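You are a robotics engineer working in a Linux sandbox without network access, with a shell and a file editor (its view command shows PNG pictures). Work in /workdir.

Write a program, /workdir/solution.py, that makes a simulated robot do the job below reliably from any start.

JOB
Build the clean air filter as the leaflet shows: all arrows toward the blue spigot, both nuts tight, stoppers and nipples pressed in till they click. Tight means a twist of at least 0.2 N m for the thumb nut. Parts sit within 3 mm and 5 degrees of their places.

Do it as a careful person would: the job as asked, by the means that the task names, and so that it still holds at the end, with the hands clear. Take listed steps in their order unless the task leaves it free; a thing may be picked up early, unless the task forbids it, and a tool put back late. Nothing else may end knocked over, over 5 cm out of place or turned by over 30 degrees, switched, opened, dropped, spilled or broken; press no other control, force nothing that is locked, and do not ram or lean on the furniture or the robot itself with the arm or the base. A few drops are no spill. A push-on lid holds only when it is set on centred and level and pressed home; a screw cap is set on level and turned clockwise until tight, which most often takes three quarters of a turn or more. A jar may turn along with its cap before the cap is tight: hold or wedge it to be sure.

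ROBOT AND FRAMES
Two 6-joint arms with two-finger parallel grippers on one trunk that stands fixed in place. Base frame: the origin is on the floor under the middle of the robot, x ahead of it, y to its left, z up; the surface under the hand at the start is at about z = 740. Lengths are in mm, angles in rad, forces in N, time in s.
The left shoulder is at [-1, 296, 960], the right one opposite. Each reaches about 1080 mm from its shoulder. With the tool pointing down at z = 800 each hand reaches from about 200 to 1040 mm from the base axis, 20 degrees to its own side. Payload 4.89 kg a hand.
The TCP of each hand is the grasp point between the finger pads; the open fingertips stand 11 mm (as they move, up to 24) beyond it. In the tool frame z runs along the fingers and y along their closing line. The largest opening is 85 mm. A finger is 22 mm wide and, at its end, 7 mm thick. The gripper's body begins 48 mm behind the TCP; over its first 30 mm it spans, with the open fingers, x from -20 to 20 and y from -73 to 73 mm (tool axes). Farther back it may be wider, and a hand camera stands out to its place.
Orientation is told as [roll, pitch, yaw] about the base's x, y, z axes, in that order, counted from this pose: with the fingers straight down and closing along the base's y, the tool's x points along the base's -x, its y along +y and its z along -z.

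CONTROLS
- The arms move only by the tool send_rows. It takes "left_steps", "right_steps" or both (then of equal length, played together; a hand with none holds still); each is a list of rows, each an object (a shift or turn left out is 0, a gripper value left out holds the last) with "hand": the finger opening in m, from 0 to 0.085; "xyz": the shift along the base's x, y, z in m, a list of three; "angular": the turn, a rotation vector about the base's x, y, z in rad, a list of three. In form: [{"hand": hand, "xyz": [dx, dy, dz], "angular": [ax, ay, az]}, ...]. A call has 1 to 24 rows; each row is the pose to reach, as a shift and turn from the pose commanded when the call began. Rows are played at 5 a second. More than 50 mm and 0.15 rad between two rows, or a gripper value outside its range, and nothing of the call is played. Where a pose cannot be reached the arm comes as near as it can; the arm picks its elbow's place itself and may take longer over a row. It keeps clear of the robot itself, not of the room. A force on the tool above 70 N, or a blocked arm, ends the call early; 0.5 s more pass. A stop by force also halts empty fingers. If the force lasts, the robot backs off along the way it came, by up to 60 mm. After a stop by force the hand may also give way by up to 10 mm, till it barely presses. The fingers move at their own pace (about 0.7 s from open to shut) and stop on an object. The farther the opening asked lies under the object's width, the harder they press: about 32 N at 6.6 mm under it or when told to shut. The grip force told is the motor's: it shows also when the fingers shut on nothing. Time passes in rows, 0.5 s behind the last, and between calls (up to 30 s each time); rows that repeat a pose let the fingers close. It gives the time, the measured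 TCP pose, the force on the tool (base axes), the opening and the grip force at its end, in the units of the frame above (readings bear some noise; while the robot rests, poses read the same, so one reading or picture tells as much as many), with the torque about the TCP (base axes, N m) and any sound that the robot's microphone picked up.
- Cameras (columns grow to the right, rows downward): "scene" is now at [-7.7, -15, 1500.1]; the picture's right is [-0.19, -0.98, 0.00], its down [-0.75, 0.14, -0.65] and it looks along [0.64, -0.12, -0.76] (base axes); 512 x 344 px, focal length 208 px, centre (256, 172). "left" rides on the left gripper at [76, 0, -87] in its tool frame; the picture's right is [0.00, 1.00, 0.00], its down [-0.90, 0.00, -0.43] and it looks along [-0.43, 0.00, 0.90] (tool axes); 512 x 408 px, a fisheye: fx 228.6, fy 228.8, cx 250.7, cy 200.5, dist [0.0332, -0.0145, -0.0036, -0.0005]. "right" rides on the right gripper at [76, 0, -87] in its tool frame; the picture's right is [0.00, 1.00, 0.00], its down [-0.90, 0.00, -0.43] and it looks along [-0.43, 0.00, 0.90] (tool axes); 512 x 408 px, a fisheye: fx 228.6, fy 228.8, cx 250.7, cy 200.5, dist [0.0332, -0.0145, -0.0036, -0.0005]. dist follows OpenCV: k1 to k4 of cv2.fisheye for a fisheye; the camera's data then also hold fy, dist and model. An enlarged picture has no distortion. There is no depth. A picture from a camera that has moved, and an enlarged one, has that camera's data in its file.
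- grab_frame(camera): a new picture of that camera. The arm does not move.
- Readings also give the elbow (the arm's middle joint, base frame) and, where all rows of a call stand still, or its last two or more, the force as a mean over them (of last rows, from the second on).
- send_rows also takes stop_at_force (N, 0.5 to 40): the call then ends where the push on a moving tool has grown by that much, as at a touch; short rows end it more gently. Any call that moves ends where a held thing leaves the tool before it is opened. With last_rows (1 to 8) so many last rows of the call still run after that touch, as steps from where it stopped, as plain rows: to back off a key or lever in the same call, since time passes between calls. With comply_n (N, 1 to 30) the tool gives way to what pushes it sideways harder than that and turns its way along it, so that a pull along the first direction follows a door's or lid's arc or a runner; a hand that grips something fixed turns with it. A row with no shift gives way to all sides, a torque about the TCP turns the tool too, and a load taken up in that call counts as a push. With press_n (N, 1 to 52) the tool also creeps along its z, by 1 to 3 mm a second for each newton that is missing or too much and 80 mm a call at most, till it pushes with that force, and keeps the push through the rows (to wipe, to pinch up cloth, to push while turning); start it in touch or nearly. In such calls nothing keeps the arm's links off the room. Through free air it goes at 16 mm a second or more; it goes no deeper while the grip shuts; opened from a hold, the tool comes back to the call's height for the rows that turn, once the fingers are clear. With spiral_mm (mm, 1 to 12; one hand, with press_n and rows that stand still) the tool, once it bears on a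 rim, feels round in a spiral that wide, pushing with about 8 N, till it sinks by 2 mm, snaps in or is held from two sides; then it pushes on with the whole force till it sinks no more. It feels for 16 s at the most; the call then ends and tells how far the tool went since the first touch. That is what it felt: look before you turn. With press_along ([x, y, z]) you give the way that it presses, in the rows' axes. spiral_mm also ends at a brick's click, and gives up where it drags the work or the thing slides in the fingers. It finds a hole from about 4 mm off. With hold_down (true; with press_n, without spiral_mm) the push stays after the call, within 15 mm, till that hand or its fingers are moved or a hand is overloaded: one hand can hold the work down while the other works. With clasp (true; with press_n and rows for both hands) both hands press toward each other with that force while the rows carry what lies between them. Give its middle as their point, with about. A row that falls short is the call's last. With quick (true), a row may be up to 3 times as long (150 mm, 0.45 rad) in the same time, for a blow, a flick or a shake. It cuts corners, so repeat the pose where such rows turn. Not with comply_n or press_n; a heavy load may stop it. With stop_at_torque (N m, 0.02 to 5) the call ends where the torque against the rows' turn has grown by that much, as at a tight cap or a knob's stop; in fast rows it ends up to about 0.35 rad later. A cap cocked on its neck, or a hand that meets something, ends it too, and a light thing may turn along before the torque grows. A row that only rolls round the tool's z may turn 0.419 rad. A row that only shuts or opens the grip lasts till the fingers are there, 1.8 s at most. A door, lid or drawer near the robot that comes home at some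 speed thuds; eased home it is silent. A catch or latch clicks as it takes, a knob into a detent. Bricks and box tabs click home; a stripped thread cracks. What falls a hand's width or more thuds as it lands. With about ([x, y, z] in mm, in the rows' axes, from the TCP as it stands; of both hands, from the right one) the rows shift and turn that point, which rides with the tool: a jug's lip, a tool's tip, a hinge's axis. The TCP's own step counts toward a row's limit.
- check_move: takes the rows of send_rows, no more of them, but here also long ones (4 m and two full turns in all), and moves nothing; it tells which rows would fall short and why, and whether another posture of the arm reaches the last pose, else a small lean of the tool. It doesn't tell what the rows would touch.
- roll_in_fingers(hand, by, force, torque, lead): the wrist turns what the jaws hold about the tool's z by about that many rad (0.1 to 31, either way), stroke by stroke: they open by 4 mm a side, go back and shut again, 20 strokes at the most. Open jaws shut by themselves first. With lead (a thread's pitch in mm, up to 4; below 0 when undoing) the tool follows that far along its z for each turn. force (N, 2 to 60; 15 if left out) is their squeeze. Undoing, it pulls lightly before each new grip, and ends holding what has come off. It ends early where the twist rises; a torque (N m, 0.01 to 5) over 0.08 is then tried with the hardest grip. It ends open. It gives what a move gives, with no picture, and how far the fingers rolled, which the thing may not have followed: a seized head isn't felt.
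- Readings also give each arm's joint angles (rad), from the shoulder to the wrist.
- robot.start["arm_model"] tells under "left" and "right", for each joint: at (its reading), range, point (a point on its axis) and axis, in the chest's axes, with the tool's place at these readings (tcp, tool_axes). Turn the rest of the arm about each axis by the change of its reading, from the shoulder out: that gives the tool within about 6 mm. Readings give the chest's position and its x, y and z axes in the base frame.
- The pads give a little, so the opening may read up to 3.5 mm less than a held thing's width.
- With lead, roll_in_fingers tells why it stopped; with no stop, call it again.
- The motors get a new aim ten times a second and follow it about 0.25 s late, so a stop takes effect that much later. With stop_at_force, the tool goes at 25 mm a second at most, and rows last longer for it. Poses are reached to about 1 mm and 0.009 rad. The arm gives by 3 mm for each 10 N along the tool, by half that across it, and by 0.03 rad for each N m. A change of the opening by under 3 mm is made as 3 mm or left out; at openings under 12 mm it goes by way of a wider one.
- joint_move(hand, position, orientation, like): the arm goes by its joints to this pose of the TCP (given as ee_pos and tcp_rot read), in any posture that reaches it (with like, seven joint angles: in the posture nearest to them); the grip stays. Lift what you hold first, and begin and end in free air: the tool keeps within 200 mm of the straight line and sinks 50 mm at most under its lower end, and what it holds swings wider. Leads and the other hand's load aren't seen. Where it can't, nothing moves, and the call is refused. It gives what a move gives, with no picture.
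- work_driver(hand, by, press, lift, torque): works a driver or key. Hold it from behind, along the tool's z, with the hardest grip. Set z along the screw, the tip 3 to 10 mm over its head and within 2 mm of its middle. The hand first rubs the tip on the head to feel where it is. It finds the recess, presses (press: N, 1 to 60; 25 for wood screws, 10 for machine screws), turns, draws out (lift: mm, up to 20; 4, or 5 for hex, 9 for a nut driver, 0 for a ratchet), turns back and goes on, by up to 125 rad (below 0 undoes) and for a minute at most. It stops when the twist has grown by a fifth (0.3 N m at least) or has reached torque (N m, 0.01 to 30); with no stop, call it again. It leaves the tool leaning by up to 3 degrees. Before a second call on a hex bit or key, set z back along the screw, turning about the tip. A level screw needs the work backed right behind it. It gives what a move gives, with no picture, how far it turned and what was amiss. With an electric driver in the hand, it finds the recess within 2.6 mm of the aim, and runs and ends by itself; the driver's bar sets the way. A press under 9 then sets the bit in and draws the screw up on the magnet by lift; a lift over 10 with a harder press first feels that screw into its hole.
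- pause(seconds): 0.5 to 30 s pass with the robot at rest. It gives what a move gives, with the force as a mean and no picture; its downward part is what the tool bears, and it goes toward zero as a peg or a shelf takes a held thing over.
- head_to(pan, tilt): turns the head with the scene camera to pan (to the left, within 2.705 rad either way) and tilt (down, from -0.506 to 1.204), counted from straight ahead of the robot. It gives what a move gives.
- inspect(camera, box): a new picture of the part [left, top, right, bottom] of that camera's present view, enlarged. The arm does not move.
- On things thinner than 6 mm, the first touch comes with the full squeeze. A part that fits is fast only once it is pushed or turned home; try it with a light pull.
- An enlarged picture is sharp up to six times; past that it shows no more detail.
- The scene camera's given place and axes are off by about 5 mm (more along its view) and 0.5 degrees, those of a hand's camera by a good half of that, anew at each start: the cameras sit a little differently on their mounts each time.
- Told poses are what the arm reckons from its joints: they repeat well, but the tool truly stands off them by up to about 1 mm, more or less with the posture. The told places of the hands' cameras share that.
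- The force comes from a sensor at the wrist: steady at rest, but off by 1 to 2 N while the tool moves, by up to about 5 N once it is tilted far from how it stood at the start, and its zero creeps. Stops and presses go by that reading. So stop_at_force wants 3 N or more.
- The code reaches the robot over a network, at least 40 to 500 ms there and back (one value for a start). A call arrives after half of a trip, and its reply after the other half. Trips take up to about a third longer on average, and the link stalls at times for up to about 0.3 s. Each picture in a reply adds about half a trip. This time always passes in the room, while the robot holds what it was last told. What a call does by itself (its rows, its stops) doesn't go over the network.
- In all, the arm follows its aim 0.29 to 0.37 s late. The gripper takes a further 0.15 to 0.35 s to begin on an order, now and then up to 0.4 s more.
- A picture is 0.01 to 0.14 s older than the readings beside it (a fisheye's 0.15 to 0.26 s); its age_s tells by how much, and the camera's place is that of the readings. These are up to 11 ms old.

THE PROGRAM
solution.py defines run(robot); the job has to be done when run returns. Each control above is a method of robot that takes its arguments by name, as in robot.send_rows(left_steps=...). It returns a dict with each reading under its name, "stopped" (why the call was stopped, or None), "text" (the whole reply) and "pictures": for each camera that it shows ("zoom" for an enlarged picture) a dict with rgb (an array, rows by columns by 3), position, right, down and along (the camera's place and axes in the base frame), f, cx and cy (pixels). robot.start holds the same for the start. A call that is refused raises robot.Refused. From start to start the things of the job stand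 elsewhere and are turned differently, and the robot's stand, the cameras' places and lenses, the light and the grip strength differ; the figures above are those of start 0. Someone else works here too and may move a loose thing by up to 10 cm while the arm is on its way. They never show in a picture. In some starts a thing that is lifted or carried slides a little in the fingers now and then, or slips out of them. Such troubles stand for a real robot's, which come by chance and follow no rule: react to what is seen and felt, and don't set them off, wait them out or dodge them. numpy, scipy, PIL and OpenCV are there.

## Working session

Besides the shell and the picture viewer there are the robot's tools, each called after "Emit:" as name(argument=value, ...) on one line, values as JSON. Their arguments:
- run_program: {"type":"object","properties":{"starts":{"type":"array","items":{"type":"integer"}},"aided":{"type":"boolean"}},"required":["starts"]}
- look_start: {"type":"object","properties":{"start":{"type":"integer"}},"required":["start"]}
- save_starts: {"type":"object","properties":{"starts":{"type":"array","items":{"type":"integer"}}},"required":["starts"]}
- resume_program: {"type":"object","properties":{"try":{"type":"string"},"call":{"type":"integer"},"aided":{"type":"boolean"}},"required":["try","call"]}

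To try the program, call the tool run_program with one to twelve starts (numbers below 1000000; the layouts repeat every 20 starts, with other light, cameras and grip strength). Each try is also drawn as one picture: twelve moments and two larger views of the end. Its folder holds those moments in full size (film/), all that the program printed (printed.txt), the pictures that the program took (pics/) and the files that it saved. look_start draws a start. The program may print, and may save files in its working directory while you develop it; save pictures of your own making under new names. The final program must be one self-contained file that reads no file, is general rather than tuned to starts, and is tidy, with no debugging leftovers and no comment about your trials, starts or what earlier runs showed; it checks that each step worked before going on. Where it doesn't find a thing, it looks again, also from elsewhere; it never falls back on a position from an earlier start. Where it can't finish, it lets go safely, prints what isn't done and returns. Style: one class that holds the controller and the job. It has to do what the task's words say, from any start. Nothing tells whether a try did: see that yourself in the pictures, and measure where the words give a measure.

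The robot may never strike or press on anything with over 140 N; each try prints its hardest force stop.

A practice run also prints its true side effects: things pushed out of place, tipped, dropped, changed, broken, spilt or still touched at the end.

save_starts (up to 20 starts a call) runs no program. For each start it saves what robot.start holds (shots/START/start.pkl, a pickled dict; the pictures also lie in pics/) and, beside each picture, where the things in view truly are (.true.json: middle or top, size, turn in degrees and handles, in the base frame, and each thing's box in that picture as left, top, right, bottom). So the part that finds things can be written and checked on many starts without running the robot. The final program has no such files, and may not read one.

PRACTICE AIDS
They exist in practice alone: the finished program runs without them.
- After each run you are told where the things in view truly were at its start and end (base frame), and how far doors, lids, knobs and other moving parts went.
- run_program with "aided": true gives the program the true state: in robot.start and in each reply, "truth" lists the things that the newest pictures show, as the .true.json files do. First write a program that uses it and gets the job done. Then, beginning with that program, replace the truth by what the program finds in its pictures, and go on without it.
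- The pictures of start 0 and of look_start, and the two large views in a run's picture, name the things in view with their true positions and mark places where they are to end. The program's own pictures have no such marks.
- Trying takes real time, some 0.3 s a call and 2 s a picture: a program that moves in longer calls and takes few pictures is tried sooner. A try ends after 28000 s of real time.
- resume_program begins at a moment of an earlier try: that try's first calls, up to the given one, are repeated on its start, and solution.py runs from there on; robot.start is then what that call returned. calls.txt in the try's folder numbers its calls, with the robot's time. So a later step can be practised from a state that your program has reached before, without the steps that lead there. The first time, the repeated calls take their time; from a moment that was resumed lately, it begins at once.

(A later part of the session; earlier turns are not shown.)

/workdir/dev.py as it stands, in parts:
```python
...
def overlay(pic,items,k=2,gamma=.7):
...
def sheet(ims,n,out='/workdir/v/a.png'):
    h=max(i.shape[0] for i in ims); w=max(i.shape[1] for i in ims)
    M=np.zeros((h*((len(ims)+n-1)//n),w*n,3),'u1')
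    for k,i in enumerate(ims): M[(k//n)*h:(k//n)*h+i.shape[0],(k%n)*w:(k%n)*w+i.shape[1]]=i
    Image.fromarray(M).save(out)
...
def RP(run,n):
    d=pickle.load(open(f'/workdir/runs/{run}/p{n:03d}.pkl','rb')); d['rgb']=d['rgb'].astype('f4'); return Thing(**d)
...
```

```bash
cd /workdir; cat dbg.py main.py build.sh dev.py t4.py t5.py
```

```text
import pickle as _pk, time as _time, traceback as _tb
np.set_printoptions(precision=2,suppress=True,linewidth=170)
def desc(T): return 'None' if T is None else f'({T[0,3]:.1f},{T[1,3]:.1f},{T[2,3]:.1f}) yaw {heading(T[:3,0]):.1f} up {np.round(T[:3,2],3)}'
_STD=('time_s','left_','right_','chest','head pan','truth')
class _Rob:
    def __init__(s,r,log): s._r=r; s._log=log; s.start=r.start; s.Refused=r.Refused; s.n=0; s.truth=None
    def __getattr__(s,k):
        f=getattr(s._r,k)
        def g(**a):
            r=f(**a); s.n+=1
            if r.get('pictures') and 'truth' in r: s.truth=r['truth']
            return r
        return g
class Dbg(FilterBuilder):
    n=0
    def __init__(s,robot):
        s.log=open('log.txt','w',buffering=1); super().__init__(_Rob(robot,None))
    def p(s,*a): print(*a,file=s.log)
    def call(s,control,**a):
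        r=super().call(control,**a)
        ex=[l[:300] for l in s.state['text'].split('\n') if l and not l.startswith(_STD) and 'joints allow' not in l and 'hardest' not in l and 'as was asked' not in l]
        if ex: s.p(f'   #{s.robot.n} t{s.state["time_s"]} {control}',ex)
        return r
    def snap(s,hand,point=None,radius=None):
        p=super().snap(hand,point,radius); s.n+=1
        d=dict(vars(p),rgb=p.rgb.astype('u1'),fields={},hand=hand,point=point,radius=radius,tool=s.tool(hand),t=s.state['time_s'],
               fixtures={k:v.pose for k,v in s.fixtures.items()},held=s.held and (s.held.part.kind,s.held.grip),opening=s.opening(hand),
               loose=[dict(vars(t)) for t in s.loose],fitted=[dict(vars(t)) for t in s.fitted],truth=s.robot.truth,call=s.robot.n,mount=dict(s.mount))
        _pk.dump(d,open(f'p{s.n:03d}.pkl','wb')); p.n=s.n
        return p
    def calibrate(s,hand):
        super().calibrate(hand); m=s.mount[hand]
        s.p('calibrated',hand,m[:3,3],np.degrees(rotvec_between(np.eye(4),m)),desc(s.fixtures['housing'].pose),desc(s.fixtures['block'].pose),'t',s.state['time_s'])
    def find_room(s):
        super().find_room()
        for k,v in s.fixtures.items(): s.p(k,desc(v.pose))
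        if LEAFLET: s.snap('right',apply(s.fixtures['leaflet'].pose,(0,0,150)),230)
    def note(s,what,kind,val,T,T0):
        d=(T-T0)[:3,3]; r=np.degrees(rotvec_between(T0,T))
        s.p(f'  [{s.n}] #{s.robot.n} t{s.state["time_s"]:.0f} {what} {kind} {val:.2f} d {d} r {r}', f"F {s.state[s.active+'_wrist_force']} z {T[2,3]:.1f}" if what in('insert','press','roll') else '')
    def plan(s,part,step):
        t=_time.process_time(); p=super().plan(part,step); g=part.pose@p.grasp.pose
        s.p(f'PLAN {step.name} at {part.pose[:2,3]} {p.hand} w{p.grasp.width} o{p.grasp.opening} tilt {np.degrees(np.arccos(min(1,-g[2,2]))):.0f} cam {"high" if g[2,0]>0.01 else "low"} cost {p.cost:.1f}', 'direct' if p.seated else f'relay {p.target[:2,3]}', f'{_time.process_time()-t:.1f}s #{s.robot.n}')
        return p
    def survey(s):
        super().survey(); nm={id(p):st.name for st,p in s.named_parts()}
        s.p('SURVEY t',s.state['time_s'],f'[{s.n}]','; '.join(f"{nm.get(id(p),'?'+p.kind)[:7]} {p.pose[0,3]:.0f},{p.pose[1,3]:.0f} {p.score:.2f}" for p in s.loose))
    def trouble(s,step,trouble):
        super().trouble(step,trouble); s.snap(s.active)
        s.p(f'TROUBLE [{s.n}] #{s.robot.n} t{s.state["time_s"]} {step.name}: {trouble}; tool {desc(s.tool(s.active))} w {s.opening(s.active)}')
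LEAFLET=True
def run(robot):
    b=Dbg(robot)
    try: b.build()
    except Exception: b.p(_tb.format_exc()); print(_tb.format_exc()[-400:])
    b.p('END t',b.state['time_s'],'fitted',len(b.fitted))
#!/bin/sh
# no argument: development build with logging; "final": the plain program
cd /workdir
if [ "$1" = final ]; then cat src/*.py > solution.py; else cat src/[1-8]*.py dbg.py main.py > solution.py; fi
python -c "import ast;ast.parse(open('solution.py').read())"; wc -l solution.py
import glob,pickle,json,time
import numpy as np, cv2
from PIL import Image
_src=''.join(open(f).read() for f in sorted(glob.glob('/workdir/src/[1-8]*.py'))); open('/workdir/v/all.py','w').write(_src); exec(compile(_src,'/workdir/v/all.py','exec'))
np.set_printoptions(precision=2,suppress=True,linewidth=160)
def mk(p): return picture_of(p)
def LP(f): return mk(pickle.load(open(f,'rb')))
def LJ(f):
    p={k:(np.array(v) if isinstance(v,list) else v) for k,v in json.load(open(f+'.json')).items()}; p['rgb']=np.array(Image.open(f+'.png').convert('RGB')); return mk(p)
def toolpose(r,h):
    T=shift(*r[h+'_ee_pos']); T[:3,:3]=Rotation.from_euler('xyz',r[h+'_tcp_rot']).as_matrix(); return T@TOOL_DOWN
def startpics(s):
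    st=pickle.load(open(f'/workdir/shots/{s}/start.pkl','rb'))
    return [picture_of(st['pictures'][h],tool=toolpose(st,h)) for h in ('left','right')],st
def truth(s):
    T={}
    for cn in ['scene','left','right']:
        for t in json.load(open(f'/workdir/shots/{s%20}/pics/000_{cn}.true.json'))['things']: T[(t['name'],tuple(t['centre']))]=t
    return list(T.values())
def overlay(pic,items,k=2,gamma=.7):
    im=(255*(cv2.resize(pic.rgb.astype('f4'),None,fx=k,fy=k,interpolation=cv2.INTER_CUBIC).clip(0,255)/255)**gamma).astype('u1')
    for it in items:
        e,T=it[:2]; e=EDGES[e] if isinstance(e,str) else e
        if T is None: continue
        rows=visible_edges(pic,e,T)
        if not len(rows): continue
        uv=(draw_edges(pic,rows,T)[0]+.5)*k-.5
        for q in uv: cv2.circle(im,(int(round(q[0])),int(round(q[1]))),0 if k<2 else 1,(0,255,0),-1)
        if len(it)>2: cv2.putText(im,it[2],(int(uv[:,0].min()),int(uv[:,1].min())-3),0,.45,(255,255,0))
    return im
def sheet(ims,n,out='/workdir/v/a.png'):
    h=max(i.shape[0] for i in ims); w=max(i.shape[1] for i in ims)
    M=np.zeros((h*((len(ims)+n-1)//n),w*n,3),'u1')
    for k,i in enumerate(ims): M[(k//n)*h:(k//n)*h+i.shape[0],(k%n)*w:(k%n)*w+i.shape[1]]=i
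    Image.fromarray(M).save(out)
def desc(T): return 'None' if T is None else f'({T[0,3]:.2f},{T[1,3]:.2f},{T[2,3]:.2f}) yaw {heading(T[:3,0]):.2f} up {np.round(T[:3,2],3)}'
def RP(run,n):
    d=pickle.load(open(f'/workdir/runs/{run}/p{n:03d}.pkl','rb')); d['rgb']=d['rgb'].astype('f4'); return Thing(**d)
def RPS(run): return [RP(run,int(f[-7:-4])) for f in sorted(glob.glob(f'/workdir/runs/{run}/p???.pkl'))]
from dev import *
import sys
for run in sys.argv[1:]:
    s=int(run.split('start')[1]); tr=truth(s); ims=[]; allp=[]
    for p in RPS(run):
        if p.radius!=180: continue
        fix=p.fixtures; boxes=[b for k in ('housing','leaflet') for b in placed_boxes(fix[k],BOXES[k])]
        t0=time.time(); D=find_parts(p,p.point,220,table_colour(p,fix['table'],boxes),boxes); dt=time.time()-t0
        allp+=D
        ims.append(overlay(p,[(d.kind,d.pose,f'{d.kind[:3]}{d.score:.2f}') for d in D],1))
    for d in distinct(allp):
        ctr=apply(d.pose,(0,0,{'stopper':3,'nipple':10.5,'nut':7.5}.get(d.kind,0)))
        b=min(tr,key=lambda t:np.linalg.norm(ctr-t['centre'])); e=ctr-b['centre']; ok=np.linalg.norm(e)<3
        st=min((x for x in STEPS if x.kind==d.kind),key=lambda x:unlikeness(d.look,x))
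        print(f'{st.name[:12]:12s}',b['name'][:8] if ok else '--------',f'{d.score:.2f}',d.look,f'{unlikeness(d.look,st):.2f}',e[:2] if ok else ctr[:2], f"{(heading(d.pose[:3,0 if d.kind=='cartridge' else 2])-b['yaw']+180)%360-180:.0f}" if ok else '')
    print(len(allp),dt)
sheet(ims,4)
from dev import *
import sys
TAB={0:(750,-135),1:(752,-78),2:(750,-129),3:(700,-80),4:(801,-82),5:(752,-130),6:(750,-80),7:(748,-76),8:(802,-132),9:(751,-185),10:(708,-79),11:(652,-180),12:(653,-178),13:(651,-176),14:(751,-76),15:(798,-77),16:(751,-79),17:(752,-131),18:(802,-80),19:(750,-79)}
LF={0:(122,48,-2),1:(94,-99,3),2:(105,-52,2),3:(111,48,-7),5:(95,73,2),7:(94,86,2),8:(100,43,-6),9:(92,-8,-5),10:(110,43,0),12:(132,-18,0),13:(102,-81,6),15:(114,39,-2),16:(106,55,-6),19:(107,18,-1)}
NAME={'housing cover':'cover','blanking stopper':'stopper'}
for s in map(int,sys.argv[1:]):
    tab=shift(*TAB[s],740); lf=LF.get(s,(125,0,0))
    things=[Thing(kind='table',pose=tab),Thing(kind='leaflet',pose=tab@shift(lf[0],lf[1],4)@turn(Z,lf[2])@turn(Y,29)),Thing(kind='block',pose=tab@shift(-157,0,16)@turn(Z,90))]
    if s==12: things[-1].pose=shift(494,-201,756)@turn(Z,-86.3)
    loose=[]; nip=['red nipple','blue nipple']
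    for t in truth(s):
        n=NAME.get(t['name'],t['name']); T=shift(*t['centre'])@turn(Z,t['yaw'])
        if n=='filter housing': H=shift(z=25)@T; things.append(Thing(kind='housing',pose=H)); continue
        if n=='pressure nipple': n=nip.pop()
        k=[x.kind for x in STEPS if x.name==n][0]
        T={'cartridge':T,'cover':shift(z=-7)@T,'nut':shift(z=-7)@T,'stopper':T@turn(Z,180)@turn(Y,90)@shift(z=-3),'nipple':T@turn(Y,90)@shift(z=-10.5)}[k]
        loose.append(Thing(kind=k,pose=T,name=n))
    act='left'; out=[]; t0=time.time()
    for st in STEPS:
        c=[p for p in loose if p.name==st.name]; seat=H@st.seat
        if c:
            p=c[0]; loose=[q for q in loose if q is not p]
            boxes=[b for t in things+loose for b in placed_boxes(t.pose,BOXES[t.kind])]
            room=boxes_of(things[:2])+placed_boxes(tab,[(-350,350,-500,500,0,108)]); pk=possible_picks(p.kind,p.pose,boxes,act); pl=best_transfer(p.kind,pk,spins(st.kind,seat),boxes,room,True); tag=''
            if not pl: pl=best_relay(p.kind,pk,spins(st.kind,seat),boxes,room,free_spots(tab,boxes,p.pose[:3,3])); tag='RELAY'
            if not pl: pk=possible_picks(p.kind,p.pose,boxes,act,True); pl=best_relay(p.kind,pk,spins(st.kind,seat),boxes,room,free_spots(tab,boxes,p.pose[:3,3])); tag='CRAMP'
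            if pl:
                act=pl.hand; g=p.pose@pl.grasp.pose
                (tag or pl.cost>7) and out.append(f"{st.name[:4]}:{tag}w{pl.grasp.width}{pl.hand[0]}{np.degrees(np.arccos(min(1,-g[2,2]))):.0f}/{pl.cost:.0f}")
            else: out.append(f'{st.name[:4]}:NONE{p.pose[:2,3].round()}')
        things.append(Thing(kind=st.kind,pose=seat))
    print(s,' '.join(out),f'{time.time()-t0:.0f}s',flush=True)
```

```bash
cd /workdir; ls runs; grep -h "seated" runs/011_*/log.txt | awk '{print $5,$6}' | sort | awk '{a[$1]=a[$1]" "$2} END{for(k in a)print k,a[k]}'; for s in 0 25; do echo == $s; grep -v "^  \[" runs/011_start$s/log.txt | cut -c1-220; done
```

```text
002_start0
003_start0
004_start0
005_start0
006_start0
007_start0
008_start14
009_start0
009_start13
009_start3
010_start0
011_start0
011_start1
011_start10
011_start118
011_start25
011_start48
011_start72
011_start96
nut  0.69 0.69 0.70 0.70 0.70 0.71 0.71 0.71 0.72 0.73 0.73 0.74
cartridge  0.22 0.23 0.23 0.23 0.24 0.25 0.25 0.25 0.25 0.25 0.25 0.26 0.26 0.26 0.27 0.27 0.27 0.29 0.30 0.33 0.33 0.33 0.34 0.34 0.35 0.35 0.37 0.37 0.38 0.82 0.82 0.82 0.82 0.84 0.85 0.85 0.85 0.85 0.85 0.85 0.86 0.86 0.86 0.86 0.87 0.88 0.88 0.88 0.88 0.89 0.89 0.89 0.89 0.89 0.90 0.90 0.90 0.90 0.90 0.90 0.90 0.90 0.91 0.91 0.92 0.92 0.92 0.92 0.92 0.92 0.92 0.92 0.93 0.93 0.93 0.94 0.94 0.94 0.94 0.94 0.94 0.95 0.95
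stopper  0.18 0.20 0.20 0.20 0.21 0.21 0.21 0.22 0.22 0.22 0.22 0.23 0.23 0.23 0.24 0.24 0.24 0.24 0.25 0.25 0.25 0.25 0.26 0.26 0.27 0.27 0.27 0.27 0.27 0.27 0.27 0.28 0.28 0.28 0.28 0.28 0.29 0.29 0.30 0.30 0.30 0.30 0.32 0.32 0.32 0.33 0.33 0.33 0.33 0.33 0.33 0.34 0.34 0.34 0.35 0.35 0.35 0.35 0.35 0.35 0.35 0.35 0.35 0.35 0.36 0.36 0.36 0.36 0.37 0.37 0.37 0.37 0.37 0.39 0.40 0.42 0.43 0.43 0.44 0.44 0.44 0.44 0.44 0.44 0.44 0.45 0.45 0.45 0.46 0.46 0.47 0.47 0.47 0.47 0.47 0.48 0.48 0.49 0.49 0.49 0.49 0.49 0.49 0.49 0.50 0.51 0.75 0.76 0.77 0.77 0.77 0.78 0.78
cover  0.77 0.81 0.81 0.82 0.83 0.84
== 0
table (749.8,-135.1,740.0) yaw 0.0 up [0. 0. 1.]
housing (711.5,-128.5,808.0) yaw -90.2 up [0. 0. 1.]
block (591.6,-132.1,756.0) yaw 90.0 up [0. 0. 1.]
leaflet (871.0,-88.7,744.0) yaw -2.1 up [ 0.48 -0.02  0.88]
calibrated left [1.46 0.41 0.28] [ 0.03  0.26 -0.04] (714.2,-125.8,808.1) yaw -90.0 up [0. 0. 1.] (591.6,-129.7,756.0) yaw 90.0 up [0. 0. 1.] t 25.9
calibrated right [ 1.39 -1.42  2.59] [-0.01 -0.19  0.27] (715.3,-126.8,808.1) yaw -90.4 up [0. 0. 1.] (592.8,-130.3,756.0) yaw 89.6 up [0. 0. 1.] t 49.2
SURVEY t 91.2 [22] cover 514,-122 1.00; safety  674,-451 0.93; carbon  616,-404 0.91; flow st 631,106 0.89; coarse  789,160 0.88; mesh gu 809,-262 0.85; medium  588,-522 0.84; fine ca 783,253 0.80; absolut 514,100 0.78; 
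PLAN mesh guard at [ 809.18 -261.63] right w16 o30 tilt 0 cam low cost 4.4 direct 0.3s #46
PLAN coarse cartridge at [788.51 159.75] left w16 o30 tilt 0 cam low cost 3.8 direct 0.4s #66
PLAN medium cartridge at [ 587.93 -521.52] right w55 o69 tilt 15 cam low cost 11.0 relay [ 799.87 -495.05] 1.0s #84
PLAN medium cartridge at [ 799.87 -495.05] right w16 o30 tilt 15 cam low cost 4.1 direct 0.5s #97
PLAN fine cartridge at [783.24 252.58] left w16 o30 tilt 0 cam low cost 3.2 direct 0.5s #112
PLAN carbon cartridge at [ 616.24 -403.58] right w16 o30 tilt 0 cam low cost 3.4 direct 0.8s #130
PLAN absolute cartridge at [514.3   99.98] right w16 o30 tilt 0 cam low cost 1.7 direct 1.0s #146
PLAN safety cartridge at [ 674.43 -450.85] right w16 o30 tilt 0 cam low cost 2.3 direct 0.4s #164
   #170 t340.7 send_rows ['stopped in row 3 (right hand): the held thing left the tool; the commanded pose is now the measured one']
TROUBLE [50] #171 t340.7 safety cartridge: it slipped out of the fingers; tool (673.7,-449.8,834.8) yaw -49.9 up [-0. -0. -1.] w 0.0
SURVEY t 348.6 [53] cover 514,-122 1.00; flow st 631,106 0.89; safety  677,-447 0.86; stopper 504,-437 0.83; red nip 544,-412 0.78; stopper 875,-412 0.77; stopper 488,-372 0.74; thumb n 606,-340 0.65; thumb n 434,-131 0.
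PLAN safety cartridge at [ 677.2 -446.9] right w16 o30 tilt 0 cam low cost 2.3 direct 0.5s #177
PLAN flow straightener at [630.69 106.1 ] right w16 o30 tilt 0 cam low cost 2.7 direct 0.8s #192
PLAN cover at [ 514.36 -122.21] right w36 o50 tilt 0 cam low cost 0.2 direct 0.6s #207
PLAN thumb nut at [ 433.75 -131.47] right w26 o40 tilt 0 cam low cost 0.3 direct 2.5s #223
   #239 t527.3 roll_in_fingers ['fingers rolled: 17.453', 'strokes: 7']
   #240 t592.9 roll_in_fingers ['fingers rolled: 15.708', 'strokes: 6']
   #241 t656.4 roll_in_fingers ['fingers rolled: 7.802', 'strokes: 7', 'stopped: the twist at the wrist rose to the torque asked for']
PLAN thumb nut at [ 605.65 -339.78] right w26 o40 tilt 0 cam low cost 0.2 direct 2.3s #243
   #259 t754.7 roll_in_fingers ['fingers rolled: 17.628', 'strokes: 7']
   #260 t820.6 roll_in_fingers ['fingers rolled: 15.708', 'strokes: 6']
   #261 t886.0 roll_in_fingers ['fingers rolled: 7.802', 'strokes: 7', 'stopped: the twist at the wrist rose to the torque asked for']
PLAN stopper at [ 488.24 -371.78] right w16 o30 tilt 40 cam low cost 0.5 direct 0.6s #263
TROUBLE [75] #273 t908.2 stopper: the fingers did not close on it; tool (475.1,-354.9,766.6) yaw 128.5 up [ 0.4  -0.51 -0.76] w 29.9
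TROUBLE [79] #280 t917.8 stopper: it does not stand in its hole; tool (716.2,-13.1,894.8) yaw -150.8 up [-0.  0. -1.] w 0.0
TROUBLE [83] #287 t924.5 stopper: it does not stand in its hole; tool (714.8,-12.9,895.8) yaw -150.3 up [ 0.01  0.01 -1.  ] w 0.0
TROUBLE [87] #294 t930.5 stopper: it does not stand in its hole; tool (714.4,-13.1,895.6) yaw -150.6 up [ 0.  0. -1.] w 0.0
SURVEY t 938.3 [90] stopper 504,-437 0.83; red nip 544,-412 0.78; stopper 875,-412 0.77; stopper 434,-365 0.74; blue ni 603,237 0.46
PLAN stopper at [ 875.44 -411.84] right w16 o30 tilt 40 cam high cost 1.1 direct 0.3s #300
   #322 t984.4 send_rows ['heard: snap']
PLAN stopper at [ 434.4  -365.06] left w16 o30 tilt 40 cam high cost 2.2 direct 0.3s #323
TROUBLE [118] #402 t1096.7 stopper: it would not go in; tool (705.0,-29.0,846.0) yaw 111.3 up [ 0.27 -0.76 -0.59] w 15.6
TROUBLE [123] #416 t1124.3 stopper: it does not stand in its hole; tool (714.3,-49.8,894.5) yaw 149.9 up [ 0.  0. -1.] w 0.0
TROUBLE [127] #423 t1131.2 stopper: it does not stand in its hole; tool (713.8,-49.8,895.3) yaw 149.7 up [ 0.01 -0.01 -1.  ] w 0.0
TROUBLE [131] #430 t1137.3 stopper: it does not stand in its hole; tool (714.5,-49.1,895.2) yaw 149.7 up [ 0.  0. -1.] w 0.0
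TROUBLE [135] #437 t1143.4 stopper: it does not stand in its hole; tool (714.2,-49.5,894.9) yaw 149.9 up [ 0.  0. -1.] w 0.0
TROUBLE [139] #444 t1150.3 stopper: it does not stand in its hole; tool (713.9,-49.3,895.0) yaw 150.2 up [ 0. -0. -1.] w 0.0
TROUBLE [143] #451 t1156.4 stopper: it does not stand in its hole; tool (713.5,-49.6,895.4) yaw 149.9 up [ 0.01  0.   -1.  ] w 0.0
TROUBLE [147] #458 t1163.2 stopper: it does not stand in its hole; tool (713.8,-49.0,895.3) yaw 150.1 up [ 0. -0. -1.] w 0.0
TROUBLE [151] #465 t1169.4 stopper: it does not stand in its hole; tool (714.2,-49.4,895.2) yaw 149.6 up [ 0. -0. -1.] w 0.0
TROUBLE [155] #472 t1176.2 stopper: it does not stand in its hole; tool (713.9,-49.8,895.1) yaw 150.2 up [ 0.  0. -1.] w 0.0
END t 1183.0 fitted 12
== 25
table (750.5,-122.2,740.0) yaw -0.1 up [0. 0. 1.]
housing (702.8,-141.3,808.0) yaw -92.3 up [0. 0. 1.]
block (592.0,-131.3,756.0) yaw 89.6 up [0. 0. 1.]
leaflet (846.2,-50.2,744.0) yaw 2.1 up [0.48 0.02 0.88]
calibrated left [ 0.52 -0.18 -1.63] [ 0.06 -0.28  0.32] (707.7,-139.2,808.1) yaw -92.6 up [0. 0. 1.] (592.8,-128.3,756.1) yaw 89.8 up [0. 0. 1.] t 22.9
calibrated right [ 1.33 -0.61  1.11] [-0.05  0.19  0.07] (706.1,-140.4,808.1) yaw -92.3 up [0. 0. 1.] (591.2,-130.0,756.0) yaw 90.1 up [0. 0. 1.] t 44.3
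SURVEY t 89.2 [22] cover 499,-130 1.00; carbon  554,-351 0.91; mesh gu 823,-525 0.91; coarse  612,235 0.90; fine ca 525,149 0.90; flow st 722,303 0.87; safety  590,-280 0.87; absolut 585,90 0.86; medium  681,-493 0.85; s
PLAN mesh guard at [ 822.81 -524.83] right w16 o30 tilt 30 cam low cost 8.2 direct 0.1s #48
PLAN coarse cartridge at [611.71 235.04] right w16 o30 tilt 0 cam low cost 2.1 direct 0.8s #64
PLAN medium cartridge at [ 681.33 -492.7 ] right w55 o69 tilt 15 cam low cost 9.6 relay [ 799.73 -482.26] 1.0s #81
PLAN medium cartridge at [ 799.73 -482.26] right w16 o30 tilt 15 cam low cost 4.1 direct 0.3s #95
PLAN fine cartridge at [525.05 148.97] right w16 o30 tilt 0 cam low cost 2.4 direct 1.1s #110
PLAN carbon cartridge at [ 554.45 -350.54] right w16 o30 tilt 0 cam low cost 1.6 direct 0.8s #129
PLAN absolute cartridge at [585.05  89.98] right w16 o30 tilt 0 cam low cost 2.3 direct 1.1s #146
PLAN safety cartridge at [ 589.86 -279.78] right w16 o30 tilt 0 cam low cost 2.3 direct 1.3s #161
PLAN flow straightener at [721.54 302.63] left w16 o30 tilt 15 cam high cost 10.8 direct 0.4s #177
PLAN cover at [ 499.07 -130.  ] left w36 o50 tilt 0 cam low cost 0.4 direct 0.7s #194
PLAN thumb nut at [427.86  18.53] left w26 o40 tilt 0 cam low cost 0.3 direct 2.7s #217
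   #233 t479.9 roll_in_fingers ['fingers rolled: 17.628', 'strokes: 7']
   #234 t544.3 roll_in_fingers ['fingers rolled: 15.708', 'strokes: 6']
   #235 t581.5 roll_in_fingers ['fingers rolled: 4.416', 'strokes: 4', 'stopped: the twist at the wrist rose to the torque asked for']
PLAN thumb nut at [427.69 -68.6 ] right w26 o40 tilt 0 cam low cost 1.7 direct 1.6s #237
TROUBLE [68] #245 t601.0 thumb nut: the fingers did not close on it; tool (427.4,-69.1,768.1) yaw -149.8 up [ 0. -0. -1.] w 40.1
SURVEY t 609.4 [70] stopper 526,-404 0.80; red nip 712,-419 0.79; thumb n 431,-121 0.71; stopper 806,-317 0.70; stopper 654,-391 0.70; blue ni 467,114 0.61
PLAN thumb nut at [ 431.19 -121.13] right w26 o40 tilt 0 cam low cost 0.2 direct 1.3s #250
   #264 t696.6 roll_in_fingers ['fingers rolled: 17.628', 'strokes: 7']
   #265 t761.9 roll_in_fingers ['fingers rolled: 15.708', 'strokes: 6']
   #266 t798.1 roll_in_fingers ['fingers rolled: 4.852', 'strokes: 4', 'stopped: the twist at the wrist rose to the torque asked for']
PLAN stopper at [ 806.28 -316.87] right w16 o30 tilt 0 cam low cost 0.7 relay [460.61 -81.52] 5.7s #268
PLAN stopper at [460.61 -81.52] right w16 o30 tilt 40 cam low cost 0.4 direct 0.6s #283
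   #304 t868.9 send_rows ['heard: snap']
PLAN stopper at [ 653.79 -390.58] right w16 o30 tilt 30 cam low cost 4.0 relay [460.61 -81.52] 5.8s #305
PLAN stopper at [460.61 -81.52] right w16 o30 tilt 40 cam high cost 0.1 direct 0.6s #320
PLAN stopper at [457.12 -78.62] right w16 o30 tilt 40 cam high cost 0.1 direct 0.5s #322
   #341 t939.9 send_rows ['heard: snap']
PLAN stopper at [ 525.96 -404.31] right w16 o30 tilt 15 cam high cost 3.9 direct 0.4s #342
TROUBLE [91] #352 t959.5 stopper: it has slid too far in the fingers; tool (664.6,-230.4,967.5) yaw 146.1 up [ 0.82 -0.52 -0.26] w 16.1
TROUBLE [96] #367 t982.0 stopper: it does not stand in its hole; tool (701.3,-252.9,895.2) yaw 177.9 up [ 0.  0. -1.] w 0.0
TROUBLE [100] #374 t986.9 stopper: it does not stand in its hole; tool (701.9,-253.5,895.0) yaw 177.9 up [ 0.01 -0.   -1.  ] w 0.0
TROUBLE [104] #381 t991.8 stopper: it does not stand in its hole; tool (701.7,-252.8,895.6) yaw 177.8 up [ 0.01 -0.   -1.  ] w 0.0
TROUBLE [108] #388 t997.3 stopper: it does not stand in its hole; tool (701.0,-253.6,894.5) yaw 177.5 up [ 0.01  0.   -1.  ] w 0.0
TROUBLE [112] #395 t1002.8 stopper: it does not stand in its hole; tool (701.6,-253.0,894.5) yaw 177.9 up [ 0.01  0.   -1.  ] w 0.0
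TROUBLE [116] #402 t1008.4 stopper: it does not stand in its hole; tool (701.4,-252.7,895.5) yaw 177.9 up [ 0. -0. -1.] w 0.0
TROUBLE [120] #409 t1013.3 stopper: it does not stand in its hole; tool (702.1,-253.3,895.1) yaw 178.0 up [ 0. -0. -1.] w 0.0
TROUBLE [124] #416 t1018.8 stopper: it does not stand in its hole; tool (701.4,-253.2,895.1) yaw 178.0 up [-0. -0. -1.] w 0.0
TROUBLE [128] #423 t1023.7 stopper: it does not stand in its hole; tool (702.0,-253.3,895.1) yaw 177.8 up [-0. -0. -1.] w 0.0
END t 1029.5 fitted 13
```

```bash
cd /workdir; cat > v/l.py <<'E'
from dev import *
ims=[]
for s in (0,25,48,72,96,118,1,10):
    p=RP(f'011_start{s}',3); ims.append(overlay(p,[],1,.8)[60:350])
sheet(ims,3)
print(ims[0].shape)
E
python -c "exec(open('v/l.py').read())"
```

```text
(290, 512, 3)
```

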